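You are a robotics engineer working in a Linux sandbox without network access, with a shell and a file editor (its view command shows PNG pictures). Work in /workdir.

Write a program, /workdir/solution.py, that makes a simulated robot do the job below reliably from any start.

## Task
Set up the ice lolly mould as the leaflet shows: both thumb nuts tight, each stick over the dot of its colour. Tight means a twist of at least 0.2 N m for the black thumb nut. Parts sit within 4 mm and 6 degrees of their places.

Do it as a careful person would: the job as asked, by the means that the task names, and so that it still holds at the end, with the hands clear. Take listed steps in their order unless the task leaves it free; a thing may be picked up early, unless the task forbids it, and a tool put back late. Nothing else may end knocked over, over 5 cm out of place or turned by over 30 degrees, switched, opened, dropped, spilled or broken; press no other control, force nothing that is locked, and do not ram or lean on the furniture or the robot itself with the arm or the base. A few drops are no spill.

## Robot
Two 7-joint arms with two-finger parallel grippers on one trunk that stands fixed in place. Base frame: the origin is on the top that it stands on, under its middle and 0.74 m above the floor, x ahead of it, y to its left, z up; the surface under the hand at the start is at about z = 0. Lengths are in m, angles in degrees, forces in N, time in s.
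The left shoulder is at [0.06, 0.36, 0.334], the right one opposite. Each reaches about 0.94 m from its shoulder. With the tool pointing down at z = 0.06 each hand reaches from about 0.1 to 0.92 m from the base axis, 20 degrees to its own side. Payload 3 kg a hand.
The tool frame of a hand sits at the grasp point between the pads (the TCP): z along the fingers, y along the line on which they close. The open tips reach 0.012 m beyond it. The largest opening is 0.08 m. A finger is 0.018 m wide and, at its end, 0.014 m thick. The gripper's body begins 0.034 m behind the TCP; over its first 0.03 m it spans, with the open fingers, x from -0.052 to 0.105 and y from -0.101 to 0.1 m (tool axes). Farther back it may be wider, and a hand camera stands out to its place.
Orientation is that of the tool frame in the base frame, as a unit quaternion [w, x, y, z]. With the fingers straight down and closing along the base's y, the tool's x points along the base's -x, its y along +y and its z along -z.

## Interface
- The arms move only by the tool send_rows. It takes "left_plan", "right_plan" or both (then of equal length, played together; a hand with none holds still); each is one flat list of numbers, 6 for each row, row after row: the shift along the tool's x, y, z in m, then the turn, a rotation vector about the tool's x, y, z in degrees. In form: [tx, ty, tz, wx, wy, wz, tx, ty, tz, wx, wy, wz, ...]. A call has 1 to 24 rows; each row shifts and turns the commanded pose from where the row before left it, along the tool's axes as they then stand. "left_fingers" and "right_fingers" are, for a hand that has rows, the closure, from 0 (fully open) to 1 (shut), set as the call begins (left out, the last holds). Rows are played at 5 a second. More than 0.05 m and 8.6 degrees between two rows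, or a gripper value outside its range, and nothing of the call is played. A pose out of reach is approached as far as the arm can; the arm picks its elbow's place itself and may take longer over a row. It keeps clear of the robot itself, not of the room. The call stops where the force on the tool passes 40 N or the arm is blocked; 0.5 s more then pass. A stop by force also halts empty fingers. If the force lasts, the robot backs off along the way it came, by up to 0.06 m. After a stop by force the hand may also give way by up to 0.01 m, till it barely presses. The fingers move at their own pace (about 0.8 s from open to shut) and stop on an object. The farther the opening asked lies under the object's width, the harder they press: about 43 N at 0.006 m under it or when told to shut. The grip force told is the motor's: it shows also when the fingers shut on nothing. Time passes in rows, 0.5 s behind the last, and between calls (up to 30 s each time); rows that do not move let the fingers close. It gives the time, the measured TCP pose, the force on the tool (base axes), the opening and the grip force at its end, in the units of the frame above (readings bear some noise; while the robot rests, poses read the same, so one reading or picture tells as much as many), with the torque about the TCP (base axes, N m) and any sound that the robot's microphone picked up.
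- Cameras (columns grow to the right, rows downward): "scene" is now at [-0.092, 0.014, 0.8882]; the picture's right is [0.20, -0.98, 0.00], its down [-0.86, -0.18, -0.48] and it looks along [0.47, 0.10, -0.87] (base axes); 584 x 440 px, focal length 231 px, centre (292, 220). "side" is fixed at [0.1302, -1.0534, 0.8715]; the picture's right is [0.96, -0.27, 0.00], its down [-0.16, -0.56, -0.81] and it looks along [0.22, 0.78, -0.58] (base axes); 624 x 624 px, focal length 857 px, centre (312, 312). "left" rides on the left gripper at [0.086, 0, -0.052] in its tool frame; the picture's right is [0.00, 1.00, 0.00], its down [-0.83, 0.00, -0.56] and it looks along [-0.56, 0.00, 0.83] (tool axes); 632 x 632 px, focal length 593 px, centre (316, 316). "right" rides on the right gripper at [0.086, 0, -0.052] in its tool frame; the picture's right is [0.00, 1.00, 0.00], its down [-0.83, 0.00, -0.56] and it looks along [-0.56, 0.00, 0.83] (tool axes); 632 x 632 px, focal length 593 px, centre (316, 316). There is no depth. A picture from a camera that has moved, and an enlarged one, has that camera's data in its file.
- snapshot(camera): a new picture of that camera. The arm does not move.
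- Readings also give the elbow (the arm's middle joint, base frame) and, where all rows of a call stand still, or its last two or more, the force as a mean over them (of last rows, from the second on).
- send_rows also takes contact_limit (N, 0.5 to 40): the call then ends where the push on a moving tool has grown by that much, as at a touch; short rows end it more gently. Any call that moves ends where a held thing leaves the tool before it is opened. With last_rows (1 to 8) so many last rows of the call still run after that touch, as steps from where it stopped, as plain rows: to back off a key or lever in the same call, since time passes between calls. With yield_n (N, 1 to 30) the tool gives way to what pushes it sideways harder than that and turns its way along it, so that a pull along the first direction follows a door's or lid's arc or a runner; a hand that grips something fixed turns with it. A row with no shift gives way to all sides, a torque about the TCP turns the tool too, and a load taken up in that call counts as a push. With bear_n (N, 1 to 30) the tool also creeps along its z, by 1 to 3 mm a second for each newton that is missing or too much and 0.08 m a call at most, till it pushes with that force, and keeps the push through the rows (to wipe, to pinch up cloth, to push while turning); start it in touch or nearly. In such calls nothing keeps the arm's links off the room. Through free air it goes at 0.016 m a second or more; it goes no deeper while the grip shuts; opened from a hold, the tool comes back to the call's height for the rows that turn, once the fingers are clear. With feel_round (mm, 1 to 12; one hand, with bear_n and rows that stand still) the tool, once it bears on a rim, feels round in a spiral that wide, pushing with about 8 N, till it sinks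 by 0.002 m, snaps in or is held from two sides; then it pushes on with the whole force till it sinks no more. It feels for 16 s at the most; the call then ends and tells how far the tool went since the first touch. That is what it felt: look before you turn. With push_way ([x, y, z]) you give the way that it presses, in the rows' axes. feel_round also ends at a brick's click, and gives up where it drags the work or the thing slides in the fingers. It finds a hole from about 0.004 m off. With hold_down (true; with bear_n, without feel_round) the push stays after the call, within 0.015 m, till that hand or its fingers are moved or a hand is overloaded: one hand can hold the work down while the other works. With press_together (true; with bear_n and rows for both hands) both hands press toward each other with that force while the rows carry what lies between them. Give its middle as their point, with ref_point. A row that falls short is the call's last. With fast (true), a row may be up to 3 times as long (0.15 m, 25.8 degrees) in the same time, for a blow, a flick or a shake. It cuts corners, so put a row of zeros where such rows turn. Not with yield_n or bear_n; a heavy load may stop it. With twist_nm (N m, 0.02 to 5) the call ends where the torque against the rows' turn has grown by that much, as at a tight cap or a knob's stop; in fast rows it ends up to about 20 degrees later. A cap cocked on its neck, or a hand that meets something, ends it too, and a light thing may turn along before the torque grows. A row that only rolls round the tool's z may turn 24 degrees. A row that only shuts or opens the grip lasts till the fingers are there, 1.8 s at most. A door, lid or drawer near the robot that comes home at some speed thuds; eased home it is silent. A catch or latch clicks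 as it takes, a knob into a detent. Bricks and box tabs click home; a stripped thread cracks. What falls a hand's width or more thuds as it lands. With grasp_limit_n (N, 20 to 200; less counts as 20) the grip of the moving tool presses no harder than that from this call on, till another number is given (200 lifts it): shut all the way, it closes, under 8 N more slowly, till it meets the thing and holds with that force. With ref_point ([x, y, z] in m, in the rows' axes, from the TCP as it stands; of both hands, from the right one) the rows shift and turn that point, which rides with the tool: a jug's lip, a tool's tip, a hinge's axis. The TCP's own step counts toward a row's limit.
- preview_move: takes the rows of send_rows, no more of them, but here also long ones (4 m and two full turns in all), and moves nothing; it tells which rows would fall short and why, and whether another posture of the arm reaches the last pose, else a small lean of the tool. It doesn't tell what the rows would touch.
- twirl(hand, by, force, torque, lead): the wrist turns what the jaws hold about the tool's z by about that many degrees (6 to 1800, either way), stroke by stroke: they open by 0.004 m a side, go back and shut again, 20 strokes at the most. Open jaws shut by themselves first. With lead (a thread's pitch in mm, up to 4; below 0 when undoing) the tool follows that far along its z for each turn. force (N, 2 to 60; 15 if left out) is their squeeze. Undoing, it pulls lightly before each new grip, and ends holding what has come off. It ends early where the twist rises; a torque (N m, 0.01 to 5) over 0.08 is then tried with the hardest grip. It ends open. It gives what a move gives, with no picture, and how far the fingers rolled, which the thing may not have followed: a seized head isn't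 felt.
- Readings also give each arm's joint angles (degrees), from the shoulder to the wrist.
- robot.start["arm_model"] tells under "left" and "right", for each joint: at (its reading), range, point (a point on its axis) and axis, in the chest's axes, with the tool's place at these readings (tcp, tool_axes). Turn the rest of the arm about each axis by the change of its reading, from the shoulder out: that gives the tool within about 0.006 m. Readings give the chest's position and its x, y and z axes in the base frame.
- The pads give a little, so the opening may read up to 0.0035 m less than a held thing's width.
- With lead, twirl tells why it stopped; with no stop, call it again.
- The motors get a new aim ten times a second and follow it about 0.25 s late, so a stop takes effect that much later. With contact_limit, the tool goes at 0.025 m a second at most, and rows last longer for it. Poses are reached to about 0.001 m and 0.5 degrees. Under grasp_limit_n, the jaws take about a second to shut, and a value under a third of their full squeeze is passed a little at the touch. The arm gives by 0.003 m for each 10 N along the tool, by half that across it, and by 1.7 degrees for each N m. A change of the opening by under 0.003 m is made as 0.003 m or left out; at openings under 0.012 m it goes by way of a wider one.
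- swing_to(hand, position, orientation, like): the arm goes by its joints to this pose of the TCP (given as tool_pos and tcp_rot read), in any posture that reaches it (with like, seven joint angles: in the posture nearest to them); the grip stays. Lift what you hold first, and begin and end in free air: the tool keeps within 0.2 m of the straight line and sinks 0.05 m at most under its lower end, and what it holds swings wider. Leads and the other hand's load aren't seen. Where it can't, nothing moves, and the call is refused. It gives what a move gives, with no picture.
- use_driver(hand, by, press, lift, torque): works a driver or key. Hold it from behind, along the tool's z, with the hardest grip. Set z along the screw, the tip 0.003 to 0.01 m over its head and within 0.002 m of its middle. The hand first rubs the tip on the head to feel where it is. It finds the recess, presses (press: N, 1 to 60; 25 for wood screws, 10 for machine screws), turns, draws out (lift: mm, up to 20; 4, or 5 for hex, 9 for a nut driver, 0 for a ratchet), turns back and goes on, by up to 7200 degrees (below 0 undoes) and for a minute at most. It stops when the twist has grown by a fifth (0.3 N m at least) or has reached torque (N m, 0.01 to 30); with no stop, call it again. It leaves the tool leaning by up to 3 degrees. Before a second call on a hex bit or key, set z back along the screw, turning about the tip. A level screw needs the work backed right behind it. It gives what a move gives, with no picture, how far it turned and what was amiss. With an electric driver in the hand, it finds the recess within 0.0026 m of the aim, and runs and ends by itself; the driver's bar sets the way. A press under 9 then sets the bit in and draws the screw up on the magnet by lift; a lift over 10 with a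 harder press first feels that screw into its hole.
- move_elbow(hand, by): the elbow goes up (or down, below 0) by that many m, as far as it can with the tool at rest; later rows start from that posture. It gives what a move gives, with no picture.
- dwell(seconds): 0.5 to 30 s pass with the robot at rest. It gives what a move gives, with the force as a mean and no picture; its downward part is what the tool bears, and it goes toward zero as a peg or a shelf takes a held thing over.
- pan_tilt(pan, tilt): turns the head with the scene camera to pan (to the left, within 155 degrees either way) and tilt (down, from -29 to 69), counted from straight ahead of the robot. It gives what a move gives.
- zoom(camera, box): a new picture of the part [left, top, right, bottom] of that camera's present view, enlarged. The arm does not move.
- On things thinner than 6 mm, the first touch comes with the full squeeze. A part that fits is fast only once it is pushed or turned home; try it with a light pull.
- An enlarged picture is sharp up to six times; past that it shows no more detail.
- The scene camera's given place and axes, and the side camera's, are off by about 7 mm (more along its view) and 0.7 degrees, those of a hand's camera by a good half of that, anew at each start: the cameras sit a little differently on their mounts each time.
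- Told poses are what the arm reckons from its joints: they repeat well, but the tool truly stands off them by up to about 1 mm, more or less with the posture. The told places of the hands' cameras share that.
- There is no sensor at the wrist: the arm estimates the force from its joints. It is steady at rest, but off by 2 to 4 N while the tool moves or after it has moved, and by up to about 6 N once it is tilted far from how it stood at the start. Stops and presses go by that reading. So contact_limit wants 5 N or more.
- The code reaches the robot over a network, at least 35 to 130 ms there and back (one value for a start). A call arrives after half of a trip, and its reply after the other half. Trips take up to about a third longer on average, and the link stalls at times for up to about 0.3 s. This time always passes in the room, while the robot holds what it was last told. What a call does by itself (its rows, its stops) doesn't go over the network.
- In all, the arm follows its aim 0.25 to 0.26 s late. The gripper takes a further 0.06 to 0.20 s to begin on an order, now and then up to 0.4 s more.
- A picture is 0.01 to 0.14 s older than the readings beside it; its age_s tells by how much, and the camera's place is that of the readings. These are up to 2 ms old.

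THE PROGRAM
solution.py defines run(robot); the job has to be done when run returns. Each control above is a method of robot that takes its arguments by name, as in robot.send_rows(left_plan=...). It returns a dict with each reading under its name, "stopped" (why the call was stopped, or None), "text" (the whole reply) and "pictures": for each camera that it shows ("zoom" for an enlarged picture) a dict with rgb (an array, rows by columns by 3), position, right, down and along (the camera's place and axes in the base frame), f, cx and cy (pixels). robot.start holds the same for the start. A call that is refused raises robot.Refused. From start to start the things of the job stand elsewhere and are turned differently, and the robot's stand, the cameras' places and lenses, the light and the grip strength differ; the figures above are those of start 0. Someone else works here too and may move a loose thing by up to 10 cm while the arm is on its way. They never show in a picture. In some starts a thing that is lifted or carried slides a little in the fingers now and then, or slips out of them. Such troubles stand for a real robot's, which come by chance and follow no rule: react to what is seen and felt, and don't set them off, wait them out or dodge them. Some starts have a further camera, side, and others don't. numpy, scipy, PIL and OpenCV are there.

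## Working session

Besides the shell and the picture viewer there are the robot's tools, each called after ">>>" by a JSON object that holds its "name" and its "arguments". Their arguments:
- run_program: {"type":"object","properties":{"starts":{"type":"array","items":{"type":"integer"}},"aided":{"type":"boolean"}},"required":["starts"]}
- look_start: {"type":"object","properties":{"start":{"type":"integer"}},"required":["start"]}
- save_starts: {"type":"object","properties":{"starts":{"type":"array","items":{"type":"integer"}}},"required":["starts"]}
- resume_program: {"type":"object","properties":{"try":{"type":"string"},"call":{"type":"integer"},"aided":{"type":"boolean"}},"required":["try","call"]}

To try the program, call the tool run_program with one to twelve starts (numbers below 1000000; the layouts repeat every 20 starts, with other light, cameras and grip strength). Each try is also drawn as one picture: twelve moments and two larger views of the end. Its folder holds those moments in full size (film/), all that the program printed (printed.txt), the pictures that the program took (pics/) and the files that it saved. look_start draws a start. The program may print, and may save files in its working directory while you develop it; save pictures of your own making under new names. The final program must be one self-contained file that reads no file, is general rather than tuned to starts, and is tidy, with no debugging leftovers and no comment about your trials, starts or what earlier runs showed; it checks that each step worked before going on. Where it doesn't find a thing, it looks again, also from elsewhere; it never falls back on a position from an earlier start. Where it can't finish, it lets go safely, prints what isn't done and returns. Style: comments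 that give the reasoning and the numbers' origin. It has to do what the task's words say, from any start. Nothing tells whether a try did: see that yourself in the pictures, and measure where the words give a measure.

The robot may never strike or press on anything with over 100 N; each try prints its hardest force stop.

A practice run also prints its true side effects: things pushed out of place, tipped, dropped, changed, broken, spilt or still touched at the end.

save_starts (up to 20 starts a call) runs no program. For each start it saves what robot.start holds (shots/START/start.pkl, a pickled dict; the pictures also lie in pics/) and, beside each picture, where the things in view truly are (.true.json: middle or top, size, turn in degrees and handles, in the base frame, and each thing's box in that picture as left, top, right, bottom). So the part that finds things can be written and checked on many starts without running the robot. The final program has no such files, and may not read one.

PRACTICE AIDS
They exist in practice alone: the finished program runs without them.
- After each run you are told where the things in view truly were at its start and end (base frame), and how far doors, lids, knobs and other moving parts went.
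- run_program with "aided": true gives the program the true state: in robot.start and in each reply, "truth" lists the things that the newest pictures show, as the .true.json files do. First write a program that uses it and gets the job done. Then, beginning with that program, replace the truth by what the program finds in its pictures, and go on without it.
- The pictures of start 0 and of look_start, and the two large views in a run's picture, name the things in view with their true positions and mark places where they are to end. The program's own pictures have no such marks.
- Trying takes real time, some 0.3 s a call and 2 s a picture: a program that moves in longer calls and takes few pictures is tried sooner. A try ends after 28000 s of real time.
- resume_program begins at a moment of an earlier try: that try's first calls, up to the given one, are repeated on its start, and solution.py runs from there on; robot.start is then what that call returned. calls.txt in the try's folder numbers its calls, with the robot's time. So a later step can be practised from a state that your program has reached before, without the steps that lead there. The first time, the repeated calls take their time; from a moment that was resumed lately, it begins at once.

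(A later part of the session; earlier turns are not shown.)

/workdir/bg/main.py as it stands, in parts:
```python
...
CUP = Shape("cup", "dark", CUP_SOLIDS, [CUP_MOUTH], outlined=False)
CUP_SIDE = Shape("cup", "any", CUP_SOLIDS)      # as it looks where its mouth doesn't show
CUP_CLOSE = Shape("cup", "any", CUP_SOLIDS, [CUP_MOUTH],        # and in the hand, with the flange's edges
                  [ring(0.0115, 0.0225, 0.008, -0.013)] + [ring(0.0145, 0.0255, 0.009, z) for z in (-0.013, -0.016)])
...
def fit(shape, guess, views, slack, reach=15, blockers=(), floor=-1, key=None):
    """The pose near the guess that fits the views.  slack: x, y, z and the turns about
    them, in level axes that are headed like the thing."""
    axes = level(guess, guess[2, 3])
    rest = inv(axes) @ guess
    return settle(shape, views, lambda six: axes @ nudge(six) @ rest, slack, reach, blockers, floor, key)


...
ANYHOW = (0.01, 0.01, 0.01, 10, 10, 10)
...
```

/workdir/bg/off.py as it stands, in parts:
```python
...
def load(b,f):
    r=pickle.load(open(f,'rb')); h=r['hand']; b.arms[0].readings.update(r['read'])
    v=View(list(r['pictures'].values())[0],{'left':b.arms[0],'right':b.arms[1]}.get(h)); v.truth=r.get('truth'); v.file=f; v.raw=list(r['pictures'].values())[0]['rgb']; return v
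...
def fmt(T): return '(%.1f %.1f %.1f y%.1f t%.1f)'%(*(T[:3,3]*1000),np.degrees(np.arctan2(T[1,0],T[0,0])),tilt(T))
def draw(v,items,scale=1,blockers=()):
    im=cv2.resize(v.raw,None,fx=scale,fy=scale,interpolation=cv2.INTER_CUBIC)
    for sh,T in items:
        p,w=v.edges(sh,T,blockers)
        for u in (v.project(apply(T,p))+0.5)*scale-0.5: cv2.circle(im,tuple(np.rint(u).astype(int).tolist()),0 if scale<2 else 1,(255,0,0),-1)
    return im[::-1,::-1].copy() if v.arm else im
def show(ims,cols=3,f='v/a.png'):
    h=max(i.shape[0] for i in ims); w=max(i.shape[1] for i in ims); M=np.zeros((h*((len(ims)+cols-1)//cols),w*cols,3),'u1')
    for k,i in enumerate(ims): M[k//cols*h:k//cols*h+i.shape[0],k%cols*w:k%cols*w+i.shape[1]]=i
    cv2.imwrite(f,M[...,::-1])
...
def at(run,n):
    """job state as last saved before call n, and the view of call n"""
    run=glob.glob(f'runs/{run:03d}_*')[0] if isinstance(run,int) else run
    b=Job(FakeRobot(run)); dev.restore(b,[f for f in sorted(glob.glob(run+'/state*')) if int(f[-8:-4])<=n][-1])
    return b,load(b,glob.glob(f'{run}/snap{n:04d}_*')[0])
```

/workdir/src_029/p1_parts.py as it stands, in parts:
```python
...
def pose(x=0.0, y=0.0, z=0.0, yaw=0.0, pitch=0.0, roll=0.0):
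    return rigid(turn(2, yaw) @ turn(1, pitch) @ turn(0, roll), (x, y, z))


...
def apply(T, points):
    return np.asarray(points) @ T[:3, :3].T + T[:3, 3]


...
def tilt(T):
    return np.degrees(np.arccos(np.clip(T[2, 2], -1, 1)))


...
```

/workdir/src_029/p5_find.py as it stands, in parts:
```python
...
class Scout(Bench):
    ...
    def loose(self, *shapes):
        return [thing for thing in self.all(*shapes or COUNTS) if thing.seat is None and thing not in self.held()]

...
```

```bash
cd /workdir && cat src/p2_vision*.py
```

```text
# ---------------------------------------------------------------- seeing

# Each key is high on its own colour and about zero or less on grey and on the others.
KEYS = {"dark": lambda r, g, b: -(r + g + b) / 3,
        "pink": lambda r, g, b: r - g,
        "yellow": lambda r, g, b: np.minimum(r, g) - b,
        "green": lambda r, g, b: g - np.maximum(r, b),
        "blue": lambda r, g, b: b - r}
# The share of a pixel's brightness that the key reaches on that colour, taken half
# way between the part itself and the beige table under a colour cast.
PURITY = {"pink": 0.38, "yellow": 0.33, "green": 0.2, "blue": 0.25}
# A step of the key (of 255) that is surely an edge and not grain.  Bare steel on
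# the table ("any": all three colours, either way round) is the faintest.
STEP = {"any": 8, "dark": 20, "pink": 15, "yellow": 15, "green": 10, "blue": 10}


def pick(image, uv):
    """Bilinear samples of an image at a 2-d array of pixel positions."""
    uv = uv.astype(np.float32)
    values = cv2.remap(image, uv[..., 0], uv[..., 1], cv2.INTER_LINEAR,
                       borderMode=cv2.BORDER_REPLICATE)
    return values.reshape(uv.shape[:2] + (-1,))


def within(uv, polygon, margin=0.0):
    """Which pixels lie in an anticlockwise convex polygon grown by the margin."""
    way = unit(np.roll(polygon, -1, 0) - polygon)
    inward = way[:, ::-1] * (1, -1)
    return (uv @ inward.T - (polygon * inward).sum(1) >= -margin).all(-1)


class View:
    """A picture, with the camera's pose; for a hand camera also the hand's state."""

    def __init__(self, picture, arm=None):
        self.rgb = cv2.GaussianBlur(np.asarray(picture["rgb"], np.float32), (0, 0), 0.7)
        self.f = picture["f"]
        self.centre = np.array([picture["cx"], picture["cy"]]) - 0.5     # to array indices
        self.size = np.array(self.rgb.shape[1::-1])
        axes = np.stack([picture["right"], picture["down"], picture["along"]], 1)
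        self.told = rigid(Rotation.from_matrix(axes).as_matrix(), picture["position"])
        self.arm, self.keys, self.fingers = arm, {"any": self.rgb}, []
        self.held, self.load = None, []
        if arm:
            # The picture's axes have a digit more than the tool's quaternion.
            self.tool = rigid((self.told @ inv(MOUNT))[:3, :3], arm.tool[:3, 3])
            self.fingers = [apply(self.tool, solid) for solid in finger_solids(arm.gap)]
            if arm.held:
                arm.held.pose = self.tool @ inv(arm.grasp)
                self.held, self.load = arm.held.shape, arm.held.solids()

    @property
    def camera(self):
        return self.tool @ self.arm.mount if self.arm else self.told

    def key(self, name):
        if name not in self.keys:
            key = KEYS[name](*cv2.split(self.rgb))
            # Against a stick, the differences among all other things must count for nothing.
            self.keys[name] = (key - PURITY[name] / 2 * self.rgb.max(2)).clip(0) if name in COLOURS else key
        return self.keys[name]

    def project(self, points):
        c = apply(inv(self.camera), points)
        return self.centre + self.f * c[..., :2] / np.maximum(c[..., 2:], 0.005)

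    def ground(self, uv, z):
        """Where the rays through pixels come down to a height; NaN if they don't."""
        eye, flat = self.camera[:3, 3], (uv - self.centre) / self.f
        rays = flat @ self.camera[:3, :2].T + self.camera[:3, 2]
        return eye + rays * (z - eye[2]) / np.where(rays[..., 2:] < 0, rays[..., 2:], np.nan)

    def shows(self, uv):
        return ((uv > 3) & (uv < self.size - 4)).all(-1)

    def hull(self, points):
        """Indices of the points on the silhouette, anticlockwise as seen."""
        rays = apply(inv(self.camera), points)
        ahead = unit(unit(rays).mean(0))       # a plane that has them all in front
        right = unit(np.cross((0, 1, 0), ahead))
        flat = rays @ np.stack([right, np.cross(ahead, right)], 1) / (rays @ ahead)[:, None]
        return cv2.convexHull(flat.astype(np.float32), clockwise=True, returnPoints=False)[:, 0]

    def covered(self, points, solids, margin):
        """Which points are in line with one of the solids, grown by margin pixels."""
        eye = self.camera[:3, 3]
        rays = unit(points - eye)
        hit = np.zeros(points.shape[:-1], bool)
        for solid in solids:
            cone = solid[self.hull(solid)] - eye
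            walls = unit(np.cross(np.roll(cone, -1, 0), cone))
            hit |= (rays @ walls.T > -margin / self.f).all(-1)
        return hit

    def silhouette(self, solids):
        """A picture that is 1 on the solids, and else 0."""
        filled = np.zeros(self.size[::-1], np.float32)
        for solid in solids:
            if apply(inv(self.camera), solid)[:, 2].min() > 0.01:
                cv2.fillConvexPoly(filled, self.project(solid[self.hull(solid)]).astype(np.int32), 1)
        return filled

    def mask(self, blockers):
        """A picture that is 0 on its border, the fingers, their load and these solids, and else 1."""
        return np.pad(1 - self.silhouette([*self.fingers, *self.load, *blockers])[3:-3, 3:-3], 3)

    def colours(self, points):
        """The colours at those of the points that the picture shows."""
        uv = self.project(points)
        seen = self.shows(uv) & ~self.covered(points, self.fingers, 3)
        return pick(self.rgb, uv[None])[0][seen]

    def share(self, points, colour):
        """The share of all the points that are seen to have this colour."""
        rgb = self.colours(points)
        return np.sum(KEYS[colour](*rgb.T) > PURITY[colour] * (rgb.max(1) + 10)) / len(points)

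    def aspect(self, shape, where):
        """The shape as this camera has it: from under 20 degrees a cup's mouth is a sliver."""
        eye = unit(apply(inv(where), self.camera[:3, 3]))
        return CUP_SIDE if shape is CUP and (eye[2] < 0.34 or tilt(where) > 25) else shape

    def edges(self, shape, where, blockers=(), floor=-1):
        """Points (in the thing's own frame) and directions of the edges on show."""
        eye = apply(inv(where), self.camera[:3, 3])
        spacing = 5 * norm(eye) / self.f        # about five pixels
        found = [along(rim, spacing) for rim in shape.rims if eye[2] > rim[0, 2]]
        for points, ways in (along(belt, spacing) for belt in shape.belts):
            facing = np.cross(ways, eye - points)[:, 2] < 0
            found.append((points[facing], ways[facing]))
        solids = [apply(where, solid) for solid in shape.solids] if shape.outlined else []
        for i, solid in enumerate(solids):
            points, ways = along(shape.solids[i][self.hull(solid)], spacing)
            free = ~self.covered(apply(where, points), solids[:i] + solids[i + 1:], 2)
            found.append((points[free], ways[free]))
        if not found:
            return np.zeros((2, 0, 3))
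        points, ways = map(np.vstack, zip(*found))
        world = apply(where, points)
        blockers = [*self.fingers, *blockers, *(self.load if self.held and shape.name != self.held.name else [])]
        seen = self.shows(self.project(world)) & ~self.covered(world, blockers, 4)
        seen &= world[:, 2] > floor
        return points[seen], ways[seen]

    def normals(self, where, points, ways):
        """Pixel positions of edge points, and the directions to their high side."""
        uv = self.project(apply(where, points))
        way = unit(self.project(apply(where, points + 1e-4 * ways)) - uv)
        return uv, way[:, ::-1] * (1, -1)

    def steps(self, key, uv, normals, reach):
        """The key's step over two pixels, at each half pixel across each edge."""
        at = np.arange(-reach - 1.5, reach + 1.6, 0.5)
        profile = pick(self.key(key), uv[:, None] + normals[:, None] * at[:, None])
        step = profile[:, 4:] - profile[:, :-4]
        return at[2:-2], norm(step, axis=2) if key == "any" else step[..., 0]

    def snap(self, key, uv, normals, reach):
        """How far across each edge the picture has it, and whether it has one."""
        at, step = self.steps(key, uv, normals, reach)
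        before, here, after = step[:, :-2], step[:, 1:-1], step[:, 2:]
        peaks = (here >= before) & (here > after) & (here > STEP[key])
        # Nearness counts for more than strength: highlights run beside many edges.
        merit = peaks * np.sqrt(np.abs(here)) * np.exp(-(at[1:-1] / reach) ** 2)
        best = np.arange(len(uv)), merit.argmax(1)
        a, b, c = before[best], here[best], after[best]
        return at[1:-1][best[1]] + 0.25 * (a - c) / np.minimum(a - 2 * b + c, -1e-3), peaks[best]

    def slide(self, key, uv, normals, reach):
        """The shift of all the edges together that lays most of them on edges."""
        at, step = self.steps(key, uv, normals, 1.5 * reach)
        strength = np.tanh(step / (2 * STEP[key])).clip(0).astype(np.float32)
        strength = cv2.blur(cv2.dilate(strength, np.ones((1, 5))), (5, 1))
        span = np.linspace(-reach, reach, 2 * int(min(reach, 20)) + 1)
        shifts = grid(span, span)
        index = np.rint((shifts @ normals.T - at[0]) * 2).astype(int)
        merit = strength[np.arange(len(uv)), index].mean(1)
        return shifts[np.argmax(merit - 0.05 * norm(shifts, axis=1) / reach)]


def settle(shape, views, place, slack, reach, blockers=(), floor=-1, key=None):
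    """Find the numbers for which place(numbers) lays the shape's edges on the pictures'.

    slack is how far each number may be expected to stray from zero, reach how many
    pixels the edges may be off.  Also returns the share of the edges that were found.
    """
    slack = np.asarray(slack, float)
    x = np.zeros(len(slack))
    aspects = [view.aspect(shape, place(x)) for view in views]
    for stage, span in enumerate(np.minimum((8, 6, 4, 3, 2, 2), reach)):
        where, marks, wanted = place(x * slack), [], 0
        if stage in (0, 2):
            edges = [view.edges(shape, where, blockers, floor) for view, shape in zip(views, aspects)]
        for view, shape, (points, ways) in zip(views, aspects, edges):
            if len(points) < 8:
                continue
            uv, normals = view.normals(where, points, ways)
            # Its colour finds a part, but fades in the hand's shadow, and makes a stick a pixel too
            # thin or thick, which is 2 mm along the view.  So its plain edges have the last word.
            channel = key or ("any" if (shape is BAR or shape.key in COLOURS) and stage > 2 else shape.key)
            if stage == 0:
                uv = uv + view.slide(channel, uv, normals, reach)
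            across, seen = view.snap(channel, uv, normals, span)
            marks.append((view, points[seen], normals[seen], ((uv * normals).sum(1) + across)[seen]))
            wanted += len(points)
        if sum(len(mark[1]) for mark in marks) < 8:
            return place(0 * slack), 0.0

        def misses(x):
            where = place(x * slack)
            return np.concatenate([(view.project(apply(where, points)) * normals).sum(1) - aim
                                   for view, points, normals, aim in marks])

        for _ in range(3):
            miss = misses(x)
            J = np.stack([(misses(x + 1e-3 * e) - miss) / 1e-3 for e in np.eye(len(x))], 1)
            # Stray edges are weighted down.  Neighbouring points err alike, so a
            # picture counts as 100 readings at the most, each good to half the span.
            weight = min(1, 100 * len(marks) / len(miss)) * 4 / (span ** 2 + (3 * miss) ** 2)
            x -= np.linalg.solve(J.T * weight @ J + np.eye(len(x)), J.T * weight @ miss + x)
    return place(x * slack), np.sum(np.abs(misses(x)) < 1.5) / wanted


def fit(shape, guess, views, slack, reach=15, blockers=(), floor=-1, key=None):
    """The pose near the guess that fits the views.  slack: x, y, z and the turns about
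    them, in level axes that are headed like the thing."""
    axes = level(guess, guess[2, 3])
    rest = inv(axes) @ guess
    return settle(shape, views, lambda six: axes @ nudge(six) @ rest, slack, reach, blockers, floor, key)


def drift(before, after):
    """By how many pixels a held part has slid from one picture to another.  Between the
    pads it can only move up or down in the picture, so only its level edges are compared."""
    first, second = (np.tanh(10 * np.abs(np.gradient(np.log(10 - view.key("dark")), axis=0)))
                     for view in (before, after))
    on_part = cv2.dilate(before.silhouette(before.load) * (1 - before.silhouette(before.fingers)), np.ones((9, 1)))
    pattern = (first - np.average(first, weights=on_part + 1e-9)) * on_part
    after.match = [round(float((np.roll(second, -k, 0) * pattern).sum() / (pattern ** 2).sum()), 2) for k in (-2, 0, 2)]  #DEV
    return max(sorted(range(-60, 61), key=abs), key=lambda shift: (np.roll(second, -shift, 0) * pattern).sum())


def direction_maps(image, key, spread, valid=1):
    """One map of edge strength for each of 16 directions, spread over some cells.
    An edge that runs the wrong way counts against a match, so that clutter scores nothing."""
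    slopes = np.stack(np.gradient(image, axis=(0, 1)), -1)
    steepest = norm(slopes, axis=-1).argmax(-1)[..., None, None]
    slope = np.take_along_axis(slopes, steepest, 2)[:, :, 0]
    strength, facing = np.tanh(1.5 * norm(slope, axis=-1) / STEP[key]) * valid, unit(slope)
    maps = []
    for a in np.arange(16) * np.pi / 8:
        c = facing @ np.float32([np.cos(a), np.sin(a)])
        c = np.abs(c) if key == "any" else c.clip(0)
        widened = cv2.dilate(strength * (1.3 * c ** 4 - 0.3), np.ones((spread, spread)))
        maps.append(cv2.blur(widened, (spread, spread), anchor=((spread - 1) // 2,) * 2))
    return np.array(maps)


def votes(maps, cells, normals, size):
    """How well edges at these cells match the maps, for each shift up to size."""
    total = np.zeros(size, np.float32)
    for (i, j), k in zip(cells, np.rint(np.arctan2(normals[:, 1], normals[:, 0]) * 8 / np.pi).astype(int)):
        total += maps[k, i:i + size[0], j:j + size[1]]
    return total


def scan(view, shape, rest, yaws, count, blockers=(), around=None):
    """Search a picture for a thing that rests in the pose rest, shifted and turned.

    The picture is redrawn as a map at the thing's height, where its edges keep
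    their size.  around: (x, y, half width) of the part to search, else the bench.
    Returns up to count poses, the likeliest first.
    """
    loops = [apply(rest, rim) for rim in shape.rims if rest[2, 2] > 0.5]
    hulls = [apply(rest, solid) for solid in shape.solids if shape.outlined]
    hulls = [h[cv2.convexHull(h[:, :2].astype(np.float32), returnPoints=False)[:, 0]] for h in hulls]
    extent = norm(np.vstack(loops + hulls)[:, :2], axis=1).max()
    cell = 0.001 if extent < 0.12 else 0.002
    marks = [along(loop, 3 * cell) for loop in loops]
    for i, hull in enumerate(hulls):
        points, ways = along(hull, 4 * cell)
        free = np.ones(len(points), bool)
        for other in hulls[:i] + hulls[i + 1:]:
            free &= ~within(points[:, :2], other[::-1, :2])
        marks.append((points[free], ways[free]))
    points, ways = map(np.vstack, zip(*marks))
    height = points[:, 2].mean()

    low, high = np.array(BENCH)
    foot = view.ground(grid((0, 1), (0, 1)) * view.size, height)[:, :2]
    if np.isfinite(foot).all():
        low, high = np.maximum(low, foot.min(0)), np.minimum(high, foot.max(0))
    if around is not None:
        low = np.maximum(low, np.array(around[:2]) - around[2])
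        high = np.minimum(high, np.array(around[:2]) + around[2])
    nx, ny = ((high - low) / cell).astype(int)
    if min(nx, ny) < 1:
        return []
    pad = int(extent / cell) + 2
    gx, gy = np.meshgrid(np.arange(-pad, nx + pad), np.arange(-pad, ny + pad), indexing="ij")
    uv = view.project(np.stack([low[0] + cell * gx, low[1] + cell * gy, height + 0 * gx], -1))
    maps = direction_maps(pick(view.key(shape.key), uv), shape.key, 2, pick(view.mask(blockers), uv)[..., 0] > 0.99)
    best, best_yaw = np.zeros((2, nx, ny), np.float32)
    for yaw in yaws:
        total = votes(maps, np.rint(points @ turn(2, yaw)[:2].T / cell).astype(int) + pad,
                      ways @ turn(2, yaw + 90).T, (nx, ny))
        best_yaw[total > best] = yaw
        best = np.maximum(best, total)
    found = []
    while len(found) < count and best.max() > 0.25 * len(points):
        i, j = np.unravel_index(best.argmax(), best.shape)
        found.append(pose(low[0] + cell * i, low[1] + cell * j, 0, best_yaw[i, j]) @ rest)
        cv2.circle(best, (int(j), int(i)), int(0.018 / cell), 0, -1)
    return found


def hunt(shape, views, middle, taken):
    """The likeliest poses of a part in any attitude, up to 0.06 m aside of a point and
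    0.02 m off its height, but not at the points taken.  Several views give the depth."""
    steps = np.arange(-20, 21) * 0.003
    places = middle + grid(steps, steps, steps[13:-13])
    places = places[cdist(places, np.reshape(taken, (-1, 3))).min(1, initial=1) > 0.018]
    outline = CUP_SIDE if shape is CUP else shape
    pad = int(norm(np.diff(shape.box, axis=0)) / 0.002)
    sheets = []
    for view in views:      # shrunk to cells of 0.002 m
        count = int(view.size[0] * apply(inv(view.camera), middle)[2] / view.f / 0.002)
        small = cv2.resize(view.key(outline.key), (count, count), interpolation=cv2.INTER_AREA)
        maps = direction_maps(np.atleast_3d(small).swapaxes(0, 1), outline.key, 3)
        scale = count / view.size[0]
        at = ((view.project(places) + 0.5) * scale).astype(int).clip(0, count - 1) @ (count, 1)
        sheets.append((view, np.pad(maps, ((0, 0), (pad, pad), (pad, pad))), count, scale, at))
    found = []
    for R in ATTITUDES[shape]:
        where = rigid(R, middle - R @ shape.middle)
        total = np.where(places[:, 2] - middle[2] + apply(where, shape.corners)[:, 2].min() > -0.008, 0, -np.inf)
        for view, maps, count, scale, at in sheets if total.max() == 0 else ():
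            uv, normals = view.normals(where, *(part[::2] for part in view.edges(outline, where)))
            cells = np.rint((uv - view.project(middle)) * scale).astype(int) + pad
            total += votes(maps, cells, normals, (count, count)).flat[at] - 0.3 * len(cells)
        found.append((total.max(), pose(*places[total.argmax()] - middle) @ where))
    return [where for _, where in sorted(found, key=lambda entry: -entry[0])[:25]]
```

```bash
cd /workdir; cat > t16.py <<'E'
from off import *
import sys
run=sys.argv[1]; name=sys.argv[2]; ims=[]
for n in sys.argv[3:]:
    b,v=at('runs/'+run,int(n))
    print(n,[(t['name'],np.round(np.array(t['centre'])*1000,1).tolist(),np.round(np.array(t['size'])*1000).tolist(),t.get('turn_deg',t.get('turn'))) for t in v.truth or [] if name in t['name'] and not (name=='cup' and abs(t['centre'][2]-.05)<.002)])
E
python3 t16.py 029_start83 cup 329 332; ./sn 029_start83 329 332; sed -n 95,256p src/p1_parts.py
```

```text
329 [('lolly mould cup', [347.0, 124.0, 18.0], [29.0, 51.0, 82.0], None)]
332 [('lolly mould cup', [347.0, 124.0, 18.0], [29.0, 51.0, 82.0], None)]
def grid(*axes):
    return np.stack(np.meshgrid(*axes, indexing="ij"), -1).reshape(-1, len(axes))


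def unit(v):
    return v / (norm(v, axis=-1, keepdims=True) + 1e-12)


def ring(hx, hy, corner, z, x=0.0, y=0.0):
    """A level rectangle with round corners, anticlockwise; hx and hy are half sizes."""
    points = []
    for quarter, (sx, sy) in enumerate([(1, 1), (-1, 1), (-1, -1), (1, -1)]):
        for a in np.radians(90 * quarter + np.linspace(0, 90, 6)):
            points.append((x + sx * (hx - corner) + corner * np.cos(a),
                           y + sy * (hy - corner) + corner * np.sin(a), z))
    return np.array(points)


def prism(hx, hy, corner, bottom, top, x=0.0, y=0.0, rounded=False):
    """The corners of an upright convex solid; if rounded, its level edges are round too."""
    levels = corner * np.array([(0, 1), (0.3, 0.3), (1, 0)] if rounded else [(0, 0)])
    return np.vstack([ring(hx - less, hy - less, corner - less, z, x, y)
                      for less, inset in levels for z in (bottom + inset, top - inset)])


def along(loop, spacing):
    """Evenly spaced points on a closed polygon, and its direction at each."""
    steps = np.roll(loop, -1, 0) - loop
    ends = np.cumsum(norm(steps, axis=1))
    count = max(12, int(ends[-1] / spacing))
    at = (np.arange(count) + 0.5) / count * ends[-1]
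    side = np.searchsorted(ends, at)
    way = unit(steps[side])
    return loop[side] + steps[side] - way * (ends[side] - at)[:, None], way


def skin(solid, spacing):
    """Points all over the box around a solid, for the checks of clearance."""
    low, high = solid.min(0), solid.max(0)
    p = grid(*(np.linspace(a, b, int(np.ceil((b - a) / spacing)) + 1) for a, b in zip(low, high)))
    return p[(np.isclose(p, low) | np.isclose(p, high)).any(1)]


# ---------------------------------------------------------------- the things
# All sizes are those of the product, measured in calibrated close pictures.

class Shape:
    """A kind of thing.

    key: the picture channel (see View.key) in which it stands out.
    solids: convex pieces; with outlined, their silhouette counts as an edge.
    rims: further edges, on faces that look up.  Seen from above, a rim has the
    high side of the key on its left, so holes run clockwise.
    belts: anticlockwise edges round the outside, of which the near half shows.
    """

    def __init__(self, name, key, solids, rims=(), belts=(), outlined=True, spacing=0.008):
        self.name, self.key, self.solids = name, key, solids
        self.rims, self.belts, self.outlined = rims, belts, outlined
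        self.corners = np.vstack(solids)
        self.box = np.array([self.corners.min(0), self.corners.max(0)])
        self.middle = self.box.mean(0)
        self.skin = np.vstack([skin(solid, spacing) for solid in solids])
        self.depth = -self.box[0, 2]        # from the origin down to its foot


class Thing:
    def __init__(self, shape, where):
        self.shape, self.pose = shape, where
        self.seat = None        # index of its pocket, stud or slot, once it is there

    @property
    def centre(self):
        return apply(self.pose, self.shape.middle)

    def solids(self):
        return [apply(self.pose, solid) for solid in self.shape.solids]


PLACES = 0.036 * (np.arange(6) - 2.5)       # pockets, slots and dots along the frame
STUDS = (-0.126, 0.126)
DECK_Z, RIM_Z, BAR_Z, STUD_Z = 0.075, 0.091, 0.099, 0.111      # tops, over the table
LEAD_IN = 0.004                             # how far a nut drops over a stud before its thread bites
DOT_Y, DOT_Z = 0.040, 0.060
BOARD_Z = 0.020                             # thickness of the tray and the cup holder
COLOURS = ("pink", "yellow", "green")       # in the leaflet's order, steps 5 to 7

# Origin on the table under its middle, x along its length.
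FRAME = Shape(
    "frame", "any",
    [prism(0.14, 0.04, 0, 0, DECK_Z)]
    + [prism(0.009, 0.009, 0.009, DECK_Z, RIM_Z, x) for x in STUDS]
    + [prism(0.004, 0.004, 0.004, RIM_Z, STUD_Z, x) for x in STUDS]
    + [prism(0.016, 0.06, 0, 0, 0.005, x) for x in (-0.124, 0.124)],
    [ring(0.1399, 0.0399, 0, DECK_Z)]
    + [ring(0.0124, 0.0233, 0.004, DECK_Z, x)[::-1] for x in PLACES],
    outlined=False, spacing=0.01)

# The parts have their origin in the middle of their top.
CUP_SOLIDS = [prism(0.0115, 0.0225, 0.008, -0.013, 0),
              prism(0.0145, 0.0255, 0.009, -0.016, -0.013),
              np.vstack([ring(0.0115, 0.0225, 0.008, -0.016), ring(0.008, 0.018, 0.006, -0.082)])]
CUP_MOUTH = ring(0.0106, 0.0219, 0.007, 0)
CUP = Shape("cup", "dark", CUP_SOLIDS, [CUP_MOUTH], outlined=False)
CUP_SIDE = Shape("cup", "any", CUP_SOLIDS)      # as it looks where its mouth doesn't show
CUP_CLOSE = Shape("cup", "any", CUP_SOLIDS, [CUP_MOUTH],        # and in the hand, with the flange's edges
                  [ring(0.0115, 0.0225, 0.008, -0.013)] + [ring(0.0145, 0.0255, 0.009, z) for z in (-0.013, -0.016)])
FILLED = Shape("frame", "any", FRAME.solids,    # with its cups, which cover the pockets
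               FRAME.rims[:1] + [CUP_MOUTH + (x, 0, RIM_Z) for x in PLACES], outlined=False)
BAR = Shape(
    "guide bar", "blue", [prism(0.14, 0.015, 0.004, -0.008, 0)],
    [ring(0.002, 0.0056, 0, 0, x)[::-1] for x in PLACES]
    + [ring(0.0045, 0.0045, 0.0045, 0, x)[::-1] for x in STUDS])
NUT = Shape("thumb nut", "dark", [prism(0.0134, 0.0134, 0.0134, -0.0104, 0),
                                  prism(0.007, 0.007, 0.007, -0.015, -0.0104)])
HANDLE = 0.042              # from a stick's top to the underside of its collar
BLADE = np.vstack([ring(0.00125, half, 0.0002, z) for half, z in     # its end is rounded
                   ((0.0049, -0.040), (0.0049, -0.096), (0.0041, -0.0995), (0.0016, -0.102))])
STICKS = {colour: Shape(colour + " stick", colour,
                        [prism(0.0029, 0.0064, 0.0019, -0.040, 0, rounded=True),
                         prism(0.0055, 0.012, 0.0015, -HANDLE, -0.038, rounded=True), BLADE])
          for colour in COLOURS}

COUNTS = {CUP: 6, BAR: 1, NUT: 2, **{stick: 2 for stick in STICKS.values()}}


def resting(shape, **turns):
    """The pose of a part that is turned like this and set on the table, over the origin."""
    T = pose(**turns) @ pose(*-shape.middle)
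    return raised(T, -apply(T, shape.corners)[:, 2].min())


# How each part can come to rest, the handiest way first.  Flange and collar prop
# a lying cup and stick up by a few degrees.
RESTS = {CUP: [resting(CUP), resting(CUP, pitch=84.4), resting(CUP, roll=83.5), resting(CUP, pitch=180)],
         BAR: [resting(BAR), resting(BAR, roll=90)],
         NUT: [resting(NUT), resting(NUT, pitch=90), resting(NUT, pitch=180)],
         **{stick: [resting(stick, pitch=94), resting(stick, roll=98.5)] for stick in STICKS.values()}}

# All the ways in which a fallen part may be turned, about 0.012 m apart at its ends.
ATTITUDES = {shape: Rotation.from_euler(axes, grid(*angles), degrees=True).as_matrix()
             for shape, axes, *angles in [
                 (CUP, "ZYZ", range(0, 360, 15), range(0, 181, 15), range(0, 180, 45)),
                 (BAR, "ZYX", range(0, 180, 4), range(-24, 25, 6), (0, 90)),
                 (NUT, "ZYZ", range(0, 360, 30), range(0, 181, 30), [0]),
                 *[(stick, "ZYZ", range(0, 360, 12), range(0, 181, 15), (0, 90)) for stick in STICKS.values()]]}

TRAY = Shape("tray", "any", [prism(0.135, 0.15, 0.012, -BOARD_Z, 0)],
             [ring(0.135, 0.15, 0.012, 0)], outlined=False, spacing=0.012)
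TRAY_SLOTS = [pose(x, y, 0.086) for x in (-0.095, -0.035, 0.025) for y in (0.02, 0.10)]   # its sticks' poses
SLOTTED = Shape("tray", "dark", TRAY.solids,
                [ring(0.002, 0.0056, 0, 0, *slot[:2, 3]) for slot in TRAY_SLOTS], outlined=False)
HOLDER = Shape("cup holder", "blue", [prism(0.135, 0.15, 0.012, -BOARD_Z, 0)], spacing=0.012)

# A board that leans back, as a stair of thin slabs; origin under its front edge.
LEAFLET = Shape(
    "leaflet", "any",
    [np.array([(x, y, z) for y in (-0.21, 0.21) for z in (0.265 * t, 0.265 * (t + 0.1))
               for x in (z * 0.193 / 0.265, 0.2)]) for t in np.arange(10) / 10],
    outlined=False, spacing=0.03)
```

View /workdir/v/a.png

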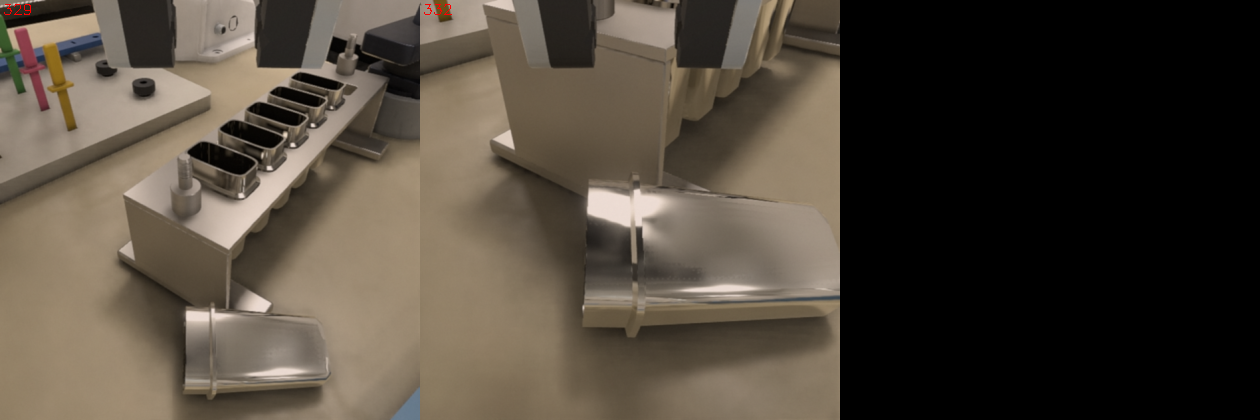

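```bash
cd /workdir && export OMP_NUM_THREADS=1; grep -n -B12 "INSPECT cup" runs/029_start83/log.txt | grep -E "INSPECT|snapshot" | cut -c1-110 | head -30; cat > t17.py <<'E'
from off import *
import sys
run='runs/'+sys.argv[1]; ns=list(map(int,sys.argv[3:]))
b,_=at(run,int(sys.argv[2])); V=[load(b,glob.glob(f'{run}/snap{n:04d}_*')[0]) for n in ns]
cup=[t for t in b.loose(CUP) if tilt(t.pose)>30][0]; print(fmt(cup.pose),cup.centre, cup.pose[2,:3])
for sh in (CUP_SIDE,CUP_CLOSE):
  for roll in range(0,180,15):
    g=cup.pose@pose(yaw=roll)
    w,s=fit(sh,fit(sh,g,V,ANYHOW,8)[0],V,ANYHOW,4)
    print(sh is CUP_CLOSE,roll,round(s,2),(1000*apply(w,sh.middle)).round(1),w[2,:3].round(2),round(1000*apply(w,sh.corners)[:,2].min(),1))
show([cv2.resize(draw(v,[(CUP_SIDE,cup.pose)]),(480,480)) for v in V])
E
```

```text
219-  #174 snapshot {'camera': 'right'}
223-  #177 snapshot {'camera': 'right'}
226-  #180 snapshot {'camera': 'right'}
230-  #184 snapshot {'camera': 'right'}
231:INSPECT cup [224. 157.  30.] 3 False 0.5
238-  #191 snapshot {'camera': 'left'}
241-  #194 snapshot {'camera': 'left'}
244-  #197 snapshot {'camera': 'left'}
245:INSPECT cup [351. 130.  23.] 3 (379.5 102.4 24.0 y51.7 t90.3) 0.64
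419-  #317 snapshot {'camera': 'right'}
422-  #320 snapshot {'camera': 'right'}
426-  #324 snapshot {'camera': 'right'}
431:INSPECT cup [169.   2.  50.] 3 (168.0 1.2 91.5 y15.6 t0.7) 1
474-  #365 snapshot {'camera': 'right'}
478-  #368 snapshot {'camera': 'right'}
481-  #371 snapshot {'camera': 'right'}
484-  #374 snapshot {'camera': 'right'}
485:INSPECT cup [347. 126.  31.] 3 (379.3 100.8 24.5 y-91.8 t79.6) 0.73
536-  #422 snapshot {'camera': 'left'}
539-  #425 snapshot {'camera': 'left'}
542-  #428 snapshot {'camera': 'left'}
543:INSPECT cup [348. 126.  20.] 3 (379.7 100.4 22.2 y-93.8 t82.5) 0.71
592-  #474 snapshot {'camera': 'right'}
596-  #477 snapshot {'camera': 'right'}
599-  #480 snapshot {'camera': 'right'}
602-  #483 snapshot {'camera': 'right'}
603:INSPECT cup [346. 126.  33.] 3 (378.7 102.3 22.9 y-97.7 t81.0) 0.78
655-  #531 snapshot {'camera': 'left'}
658-  #534 snapshot {'camera': 'left'}
661-  #537 snapshot {'camera': 'left'}
```

```bash
cd /workdir && export OMP_NUM_THREADS=1; python3 t17.py 029_start83 329 191 194 197; grep -E "^DETOUR" runs/029_start83/log.txt | cut -c1-130; ./ln 029_start83 375 386
```

```text
(379.5 102.4 24.0 y51.7 t90.3) [0.347 0.128 0.024] [ 0.716  0.698 -0.005]
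False 0 0.72 [347.5 126.8  23.3] [0.74 0.67 0.06] 0.7
False 15 0.7 [347.5 126.8  23.1] [0.75 0.66 0.06] 0.7
False 30 0.72 [347.2 124.7  18. ] [0.95 0.29 0.1 ] 1.5
False 45 0.72 [347.1 124.8  18. ] [0.95 0.29 0.1 ] 1.6
False 60 0.52 [347.  126.1  20.2] [ 1.   -0.05 -0.07] 2.9
False 75 0.52 [346.7 125.1  22.4] [ 0.88 -0.47  0.07] 2.6
False 90 0.55 [347.4 127.2  27.6] [ 0.73 -0.68  0.06] 4.9
False 105 0.45 [346.1 125.3  25.5] [ 0.54 -0.84  0.05] 1.0
False 120 0.46 [346.9 126.7  28.2] [ 0.25 -0.97  0.06] 3.5
False 135 0.62 [346.8 126.5  25.4] [-0.14 -0.99  0.06] 1.0
False 150 0.64 [347.1 126.5  25.5] [-0.29 -0.95  0.11] 2.1
False 165 0.65 [347.7 127.8  25.2] [-0.54 -0.84  0.06] 0.9
True 0 0.68 [347.2 126.9  22.9] [0.74 0.67 0.03] -0.5
True 15 0.65 [346.4 126.2  21.1] [0.84 0.54 0.  ] -1.4
True 30 0.63 [346.5 125.9  20.7] [0.9  0.43 0.02] 0.2
True 45 0.68 [346.5 124.5  16.8] [0.98 0.17 0.07] 1.4
True 60 0.65 [346.4 124.4  16.4] [0.99 0.14 0.07] 1.4
True 75 0.58 [346.5 125.4  23. ] [ 0.89 -0.46  0.05] 3.0
True 90 0.57 [347.5 127.2  27.8] [ 0.73 -0.68  0.05] 4.8
True 105 0.5 [347.2 126.5  28.5] [ 0.52 -0.85  0.05] 3.9
True 120 0.51 [347.3 126.9  26.9] [ 0.3  -0.95  0.04] 1.6
True 135 0.61 [346.7 126.1  25.3] [-0.12 -0.99  0.04] 0.4
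True 150 0.61 [347.2 126.7  24.4] [-0.27 -0.96  0.04] -0.9
True 165 0.62 [347.5 127.4  21.4] [-0.54 -0.84  0.02] -3.9
DETOUR cup right 12.0 15.9 0 True (7.6 23.3 -14.5 y120.0 t90.0) (379.5 102.4 24.0 y51.7 t90.3) (305.3 -500.4 16.0 y150.0 t84.4)
DETOUR cup right 12.0 12.0 0 True (-11.5 4.0 -14.5 y-90.0 t90.0) (379.3 100.8 24.5 y-91.8 t79.6) (540.0 -400.8 16.0 y-90.0 t84.4)
DETOUR cup right 12.0 12.0 0 True (-11.5 4.0 -14.5 y-90.0 t90.0) (379.7 100.4 22.2 y-93.8 t82.5) (540.0 -400.8 16.0 y-90.0 t84.4)
DETOUR cup right 12.0 12.0 0 True (-11.5 4.0 -14.5 y-90.0 t90.0) (378.7 102.3 22.9 y-97.7 t81.0) (540.0 -400.8 16.0 y-90.0 t84.4)
DETOUR cup right 12.0 15.9 0 True (7.6 23.3 -14.5 y120.0 t90.0) (380.0 104.1 24.7 y52.5 t88.0) (305.3 -500.4 16.0 y150.0 t84.4)
DETOUR cup right 12.0 15.9 0 True (7.6 23.3 -14.5 y120.0 t90.0) (380.4 104.1 25.6 y54.7 t86.5) (305.3 -500.4 16.0 y150.0 t84.4)
DETOUR cup right 12.0 15.9 0 True (7.6 23.3 -14.5 y120.0 t90.0) (380.4 103.7 24.9 y55.0 t85.7) (305.3 -500.4 16.0 y150.0 t84.4)
DETOUR cup right 12.0 13.3 0 True (11.9 17.3 -14.5 y135.0 t90.0) (380.6 104.8 26.4 y54.0 t86.9) (305.3 -500.4 16.0 y150.0 t84.4)
#375 712.2 rows r {'lim': 200 'fingers': 0.762} p[0.3105 0.1564 0.2388] F[0.3 -0.4 0.2] g0.019/0.0 q[60 10 2 121 13 48 94]
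#376 719.1 swing_to r  p[0.3675 0.1621 0.1939] F[-0.1 -0.8 -0.7] g0.019/0.0 q[59 28 3 98 -10 70 -166]
#377 719.8 rows r  p[0.3675 0.1622 0.1939] F[0.0 -0.8 -0.7] g0.019/0.1 q[59 28 3 98 -10 70 -166]
see cup (379.3 100.8 24.5 y-91.8 t79.6) (381.7 102.4 25.7 y-89.6 t79.7) 0.71 True
#379 721.7 rows r  p[0.3671 0.1239 0.0785] F[0.5 -1.0 -0.5] g0.019/0.1 q[58 33 2 109 -12 54 -167]
#380 722.4 rows r  p[0.367 0.1238 0.0786] F[0.5 -1.0 -0.3] g0.019/0.1 q[58 33 2 109 -12 54 -166]
see cup (381.7 102.4 25.7 y-89.6 t79.7) (381.9 104.9 27.1 y-88.4 t79.7) 0.65 True
 both (381.9 104.1 26.7 y-88.8 t79.7)
#382 724.9 rows r {'contact_limit': 8} p[0.3714 0.1218 0.0449] F[-0.3 0.5 0.3] g0.019/0.0 q[58 37 2 108 -14 51 -167]
#383 726.0 rows r {'lim': 200 'fingers': 1.0} p[0.3714 0.1217 0.0448] F[-0.2 0.4 0.3] g0.0/18.7 q[58 37 2 108 -14 51 -167]
#384 726.8 rows r  p[0.3714 0.1217 0.0448] F[-0.2 0.4 0.3] g0.0/18.4 q[58 37 2 108 -14 51 -167]
TROUBLE the cup slipped out of the fingers
#385 727.8 rows r {'lim': 200 'fingers': 0.887} p[0.3714 0.1217 0.0448] F[-0.3 0.5 0.4] g0.01/0.1 q[58 37 2 108 -14 51 -167]
```

View /workdir/v/a.png

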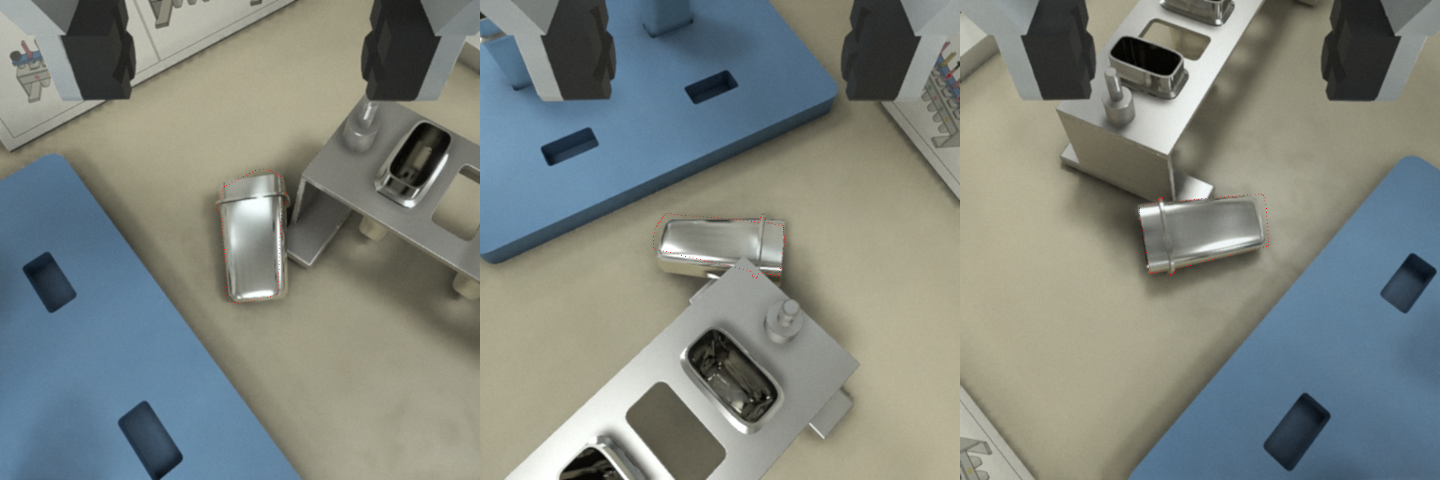

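```bash
cd /workdir && export OMP_NUM_THREADS=1; grep -E "^DETOUR.* 1[2-9]\.[0-9] " runs/029_*/log.txt | grep -v start83 | cut -c1-150; for r in 100 106 92; do echo == $r; grep -E "^(INSPECT thumb|see thumb|TROUBLE|PLAN thumb|DETOUR|PUSH)|snapshot" runs/029_start$r/log.txt | awk '/snapshot/{n=$1;next}{print n,$0}' | cut -c1-135 | sed -n '1,17p'; done
```

```text
runs/029_start100/log.txt:DETOUR pink stick right 12.1 12.0 0 True (-2.5 -6.3 -40.0 y105.0 t90.0) (499.0 116.5 2.8 y90.3 t94.0) (415.4 44.1 2.8 y-120.
runs/029_start102/log.txt:DETOUR thumb nut right 3.3 4.0 45 True (0.0 0.0 -2.0 y90.0 t180.0) (316.2 -31.1 20.0 y-147.6 t180.0) (570.0 -181.6 12.6 y-0.
runs/029_start107/log.txt:DETOUR cup left 2.7 3.1 -40 True (0.0 0.0 -11.0 y0.0 t0.0) (300.1 12.6 88.8 y144.4 t91.9) (390.0 0.0 82.0 y-120.0 t0.0)
runs/029_start109/log.txt:DETOUR thumb nut right 1.4 1.6 -20 True (0.0 0.0 -2.0 y-30.0 t180.0) (530.6 -507.8 0.0 y84.3 t180.0) (540.0 -568.4 12.5 y-14
runs/029_start109/log.txt:DETOUR yellow stick left 0 4.3 -45 False (0.0 0.0 -26.0 y0.0 t0.0) (381.1 -287.4 252.9 y-105.8 t0.3) (284.1 15.4 2.8 y-150.0
runs/029_start43/log.txt:DETOUR yellow stick right 12.1 12.1 0 True (1.3 12.3 -40.0 y-120.0 t90.0) (334.6 -111.3 9.5 y-33.5 t86.6) (410.4 -450.0 6.0 y
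runs/029_start85/log.txt:DETOUR thumb nut left 0 0.7 10 True (0.0 0.0 -13.0 y75.0 t0.0) (289.2 186.5 372.0 y128.9 t0.3) (480.0 10.0 15.0 y-75.0 t0.0)
runs/029_start92/log.txt:DETOUR cup right 12.1 12.0 0 True (1.9 23.2 -14.5 y-15.0 t90.0) (359.0 25.8 27.2 y-61.5 t83.5) (450.0 -240.7 27.2 y0.0 t83.5)
runs/029_start92/log.txt:DETOUR thumb nut right 0 0.7 -10 True (0.0 0.0 -13.0 y-120.0 t0.0) (270.0 262.1 369.5 y81.8 t20.2) (450.0 -50.0 15.0 y-90.0 t
runs/029_start92/log.txt:DETOUR thumb nut right 3.9 3.6 50 True (0.0 0.0 -2.0 y75.0 t180.0) (496.6 -62.0 0.0 y-1.8 t180.0) (540.0 -219.3 12.9 y176.0 t
== 100
#125 TROUBLE the cup slipped out of the fingers
#251 DETOUR cup left 4.6 4.9 -60 True (0.0 0.0 -11.0 y-90.0 t0.0) (470.3 118.2 27.2 y-15.3 t83.5) (390.0 90.0 82.0 y-30.0 t0.0)
#346 PLAN thumb nut left 0.0 0.8 0 0 0 (0.0 0.0 -13.0 y-135.0 t0.0) (222.5 -247.1 35.0 y-30.8 t0.0)
#350 see thumb nut (222.5 -247.1 35.0 y-30.8 t0.0) (224.0 -247.5 35.8 y-30.5 t0.0) 0.76 True
#353 see thumb nut (224.0 -247.5 35.8 y-30.5 t0.0) (224.0 -247.5 35.8 y-30.5 t0.0) 0.0 False
#353 TROUBLE the thumb nut is not where it was
#389 INSPECT thumb nut [ 315. -282.   26.] 3 (315.3 -281.8 35.6 y125.3 t2.9) 0.8
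#389 PLAN thumb nut left 0.0 0.8 0 0 0 (0.0 0.0 -13.0 y165.0 t0.0) (204.8 -170.2 34.9 y149.5 t0.0)
#397 see thumb nut (204.8 -170.2 34.9 y149.5 t0.0) (204.1 -169.2 35.0 y145.5 t0.0) 0.85 True
#400 see thumb nut (204.1 -169.2 35.0 y145.5 t0.0) (204.6 -169.2 35.0 y147.1 t0.0) 0.6 True
#404 TROUBLE the thumb nut slipped out of the fingers
#443 INSPECT thumb nut [256. -84.  30.] 3 False 0.5
#454 INSPECT thumb nut [ 160. -110.   20.] 3 (159.0 -110.8 15.8 y26.7 t2.4) 0.7
#454 PLAN thumb nut left 0.2 0.6 0 0 0 (0.0 0.0 -13.0 y75.0 t0.0) (159.3 -110.6 15.0 y26.7 t0.0)
#458 see thumb nut (159.3 -110.6 15.0 y26.7 t0.0) (158.9 -111.1 15.0 y27.2 t0.0) 0.61 True
#461 see thumb nut (158.9 -111.1 15.0 y27.2 t0.0) (158.4 -111.8 15.7 y27.5 t0.0) 0.54 False
#461 TROUBLE the thumb nut is not where it was
== 106
#200 DETOUR cup left 5.2 3.9 -50 True (0.0 0.0 -11.0 y90.0 t0.0) (180.4 453.0 81.9 y142.8 t0.0) (240.0 100.0 82.0 y60.0 t0.0)
#287 PLAN thumb nut left 0.0 0.0 0 0 0 (0.0 0.0 -13.0 y60.0 t0.0) (222.3 -77.1 34.9 y148.8 t0.0)
#291 see thumb nut (222.3 -77.1 34.9 y148.8 t0.0) (222.1 -77.4 35.4 y147.3 t0.0) 0.7 True
#294 see thumb nut (222.1 -77.4 35.4 y147.3 t0.0) (221.9 -77.9 34.8 y145.8 t0.0) 0.64 True
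#410 PLAN thumb nut right 0.1 0.9 0 0 1 (0.0 0.0 -13.0 y75.0 t0.0) (236.0 1.8 35.0 y120.4 t0.0)
#415 see thumb nut (236.0 1.8 35.0 y120.4 t0.0) (235.1 1.8 35.7 y118.3 t0.0) 0.8 True
#418 see thumb nut (235.1 1.8 35.7 y118.3 t0.0) (234.4 1.4 34.9 y110.3 t0.0) 0.91 True
#422 TROUBLE the thumb nut slipped out of the fingers
#463 INSPECT thumb nut [320. 221.  30.] 3 False 0.5
#472 INSPECT thumb nut [390. 229.  20.] 3 False 0.5
#481 INSPECT thumb nut [389. 129.  20.] 3 False 0.5
#493 INSPECT thumb nut [309. 130.  20.] 3 (297.3 66.9 16.0 y93.4 t5.8) 0.64
#493 DETOUR yellow stick right 8.2 3.8 -50 False (0.0 0.0 -20.0 y90.0 t0.0) (341.3 -5.0 106.8 y-100.3 t1.1) (570.0 -160.4 6.0 y-180.0 t
#502 TROUBLE the yellow stick is not where it was
#535 DETOUR yellow stick right 8.7 3.8 -50 False (0.0 0.0 -20.0 y-90.0 t0.0) (340.2 -7.3 106.4 y79.8 t4.0) (570.0 -160.4 6.0 y0.0 t98.5
#569 PLAN thumb nut left 2.2 2.0 30 0 1 (0.0 0.0 -13.0 y165.0 t0.0) (297.9 67.3 15.0 y93.4 t0.0)
#577 see thumb nut (297.9 67.3 15.0 y93.4 t0.0) (298.1 67.0 15.0 y96.2 t0.0) 0.19 True
== 92
#97 TROUBLE the cup slipped out of the fingers
#230 DETOUR cup left 5.9 3.3 -50 True (0.0 0.0 -11.0 y0.0 t0.0) (180.8 429.1 82.1 y171.6 t0.0) (180.0 160.0 82.0 y120.0 t0.0)
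#289 DETOUR cup right 12.1 12.0 0 True (1.9 23.2 -14.5 y-15.0 t90.0) (359.0 25.8 27.2 y-61.5 t83.5) (450.0 -240.7 27.2 y0.0 t83.5)
#321 DETOUR cup right 2.7 2.2 -25 True (0.0 0.0 -11.0 y-90.0 t0.0) (450.2 -239.9 27.2 y0.4 t83.5) (240.0 70.0 82.0 y0.0 t0.0)
#416 PLAN thumb nut left 0.1 0.0 0 0 0 (0.0 0.0 -13.0 y60.0 t0.0) (174.6 -106.0 35.0 y-59.5 t0.0)
#420 see thumb nut (174.6 -106.0 35.0 y-59.5 t0.0) (174.1 -106.2 35.2 y-62.0 t0.0) 0.98 True
#423 see thumb nut (174.1 -106.2 35.2 y-62.0 t0.0) (174.7 -106.2 34.4 y-67.8 t0.0) 0.86 True
#527 PLAN thumb nut right 0.7 0.8 -10 0 1 (0.0 0.0 -13.0 y-120.0 t0.0) (185.7 -26.8 35.1 y-30.4 t0.0)
#534 see thumb nut (185.7 -26.8 35.1 y-30.4 t0.0) (186.2 -26.2 35.6 y-31.7 t0.0) 0.69 True
#537 see thumb nut (186.2 -26.2 35.6 y-31.7 t0.0) (187.2 -25.4 36.1 y-33.3 t0.0) 0.62 True
#546 TROUBLE the thumb nut has slid in the fingers
#555 DETOUR thumb nut right 0 0.7 -10 True (0.0 0.0 -13.0 y-120.0 t0.0) (270.0 262.1 369.5 y81.8 t20.2) (450.0 -50.0 15.0 y-90.0 t0.0)
#558 TROUBLE the thumb nut slipped out of the fingers
#598 INSPECT thumb nut [454. -53.  58.] 3 (439.3 -19.6 0.4 y-175.1 t177.2) 0.7
#598 DETOUR thumb nut left 2.0 2.0 0 True (0.0 0.0 -2.0 y-165.0 t180.0) (439.2 -19.3 0.0 y-175.1 t180.0) (450.0 -140.0 0.0 y45.0 t180.0
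#607 see thumb nut (439.2 -19.3 0.0 y-175.1 t180.0) (438.8 -19.9 0.2 y-175.3 t180.0) 0.69 True
#610 see thumb nut (438.8 -19.9 0.0 y-175.3 t180.0) (438.1 -19.4 0.4 y178.0 t180.0) 0.53 False
```

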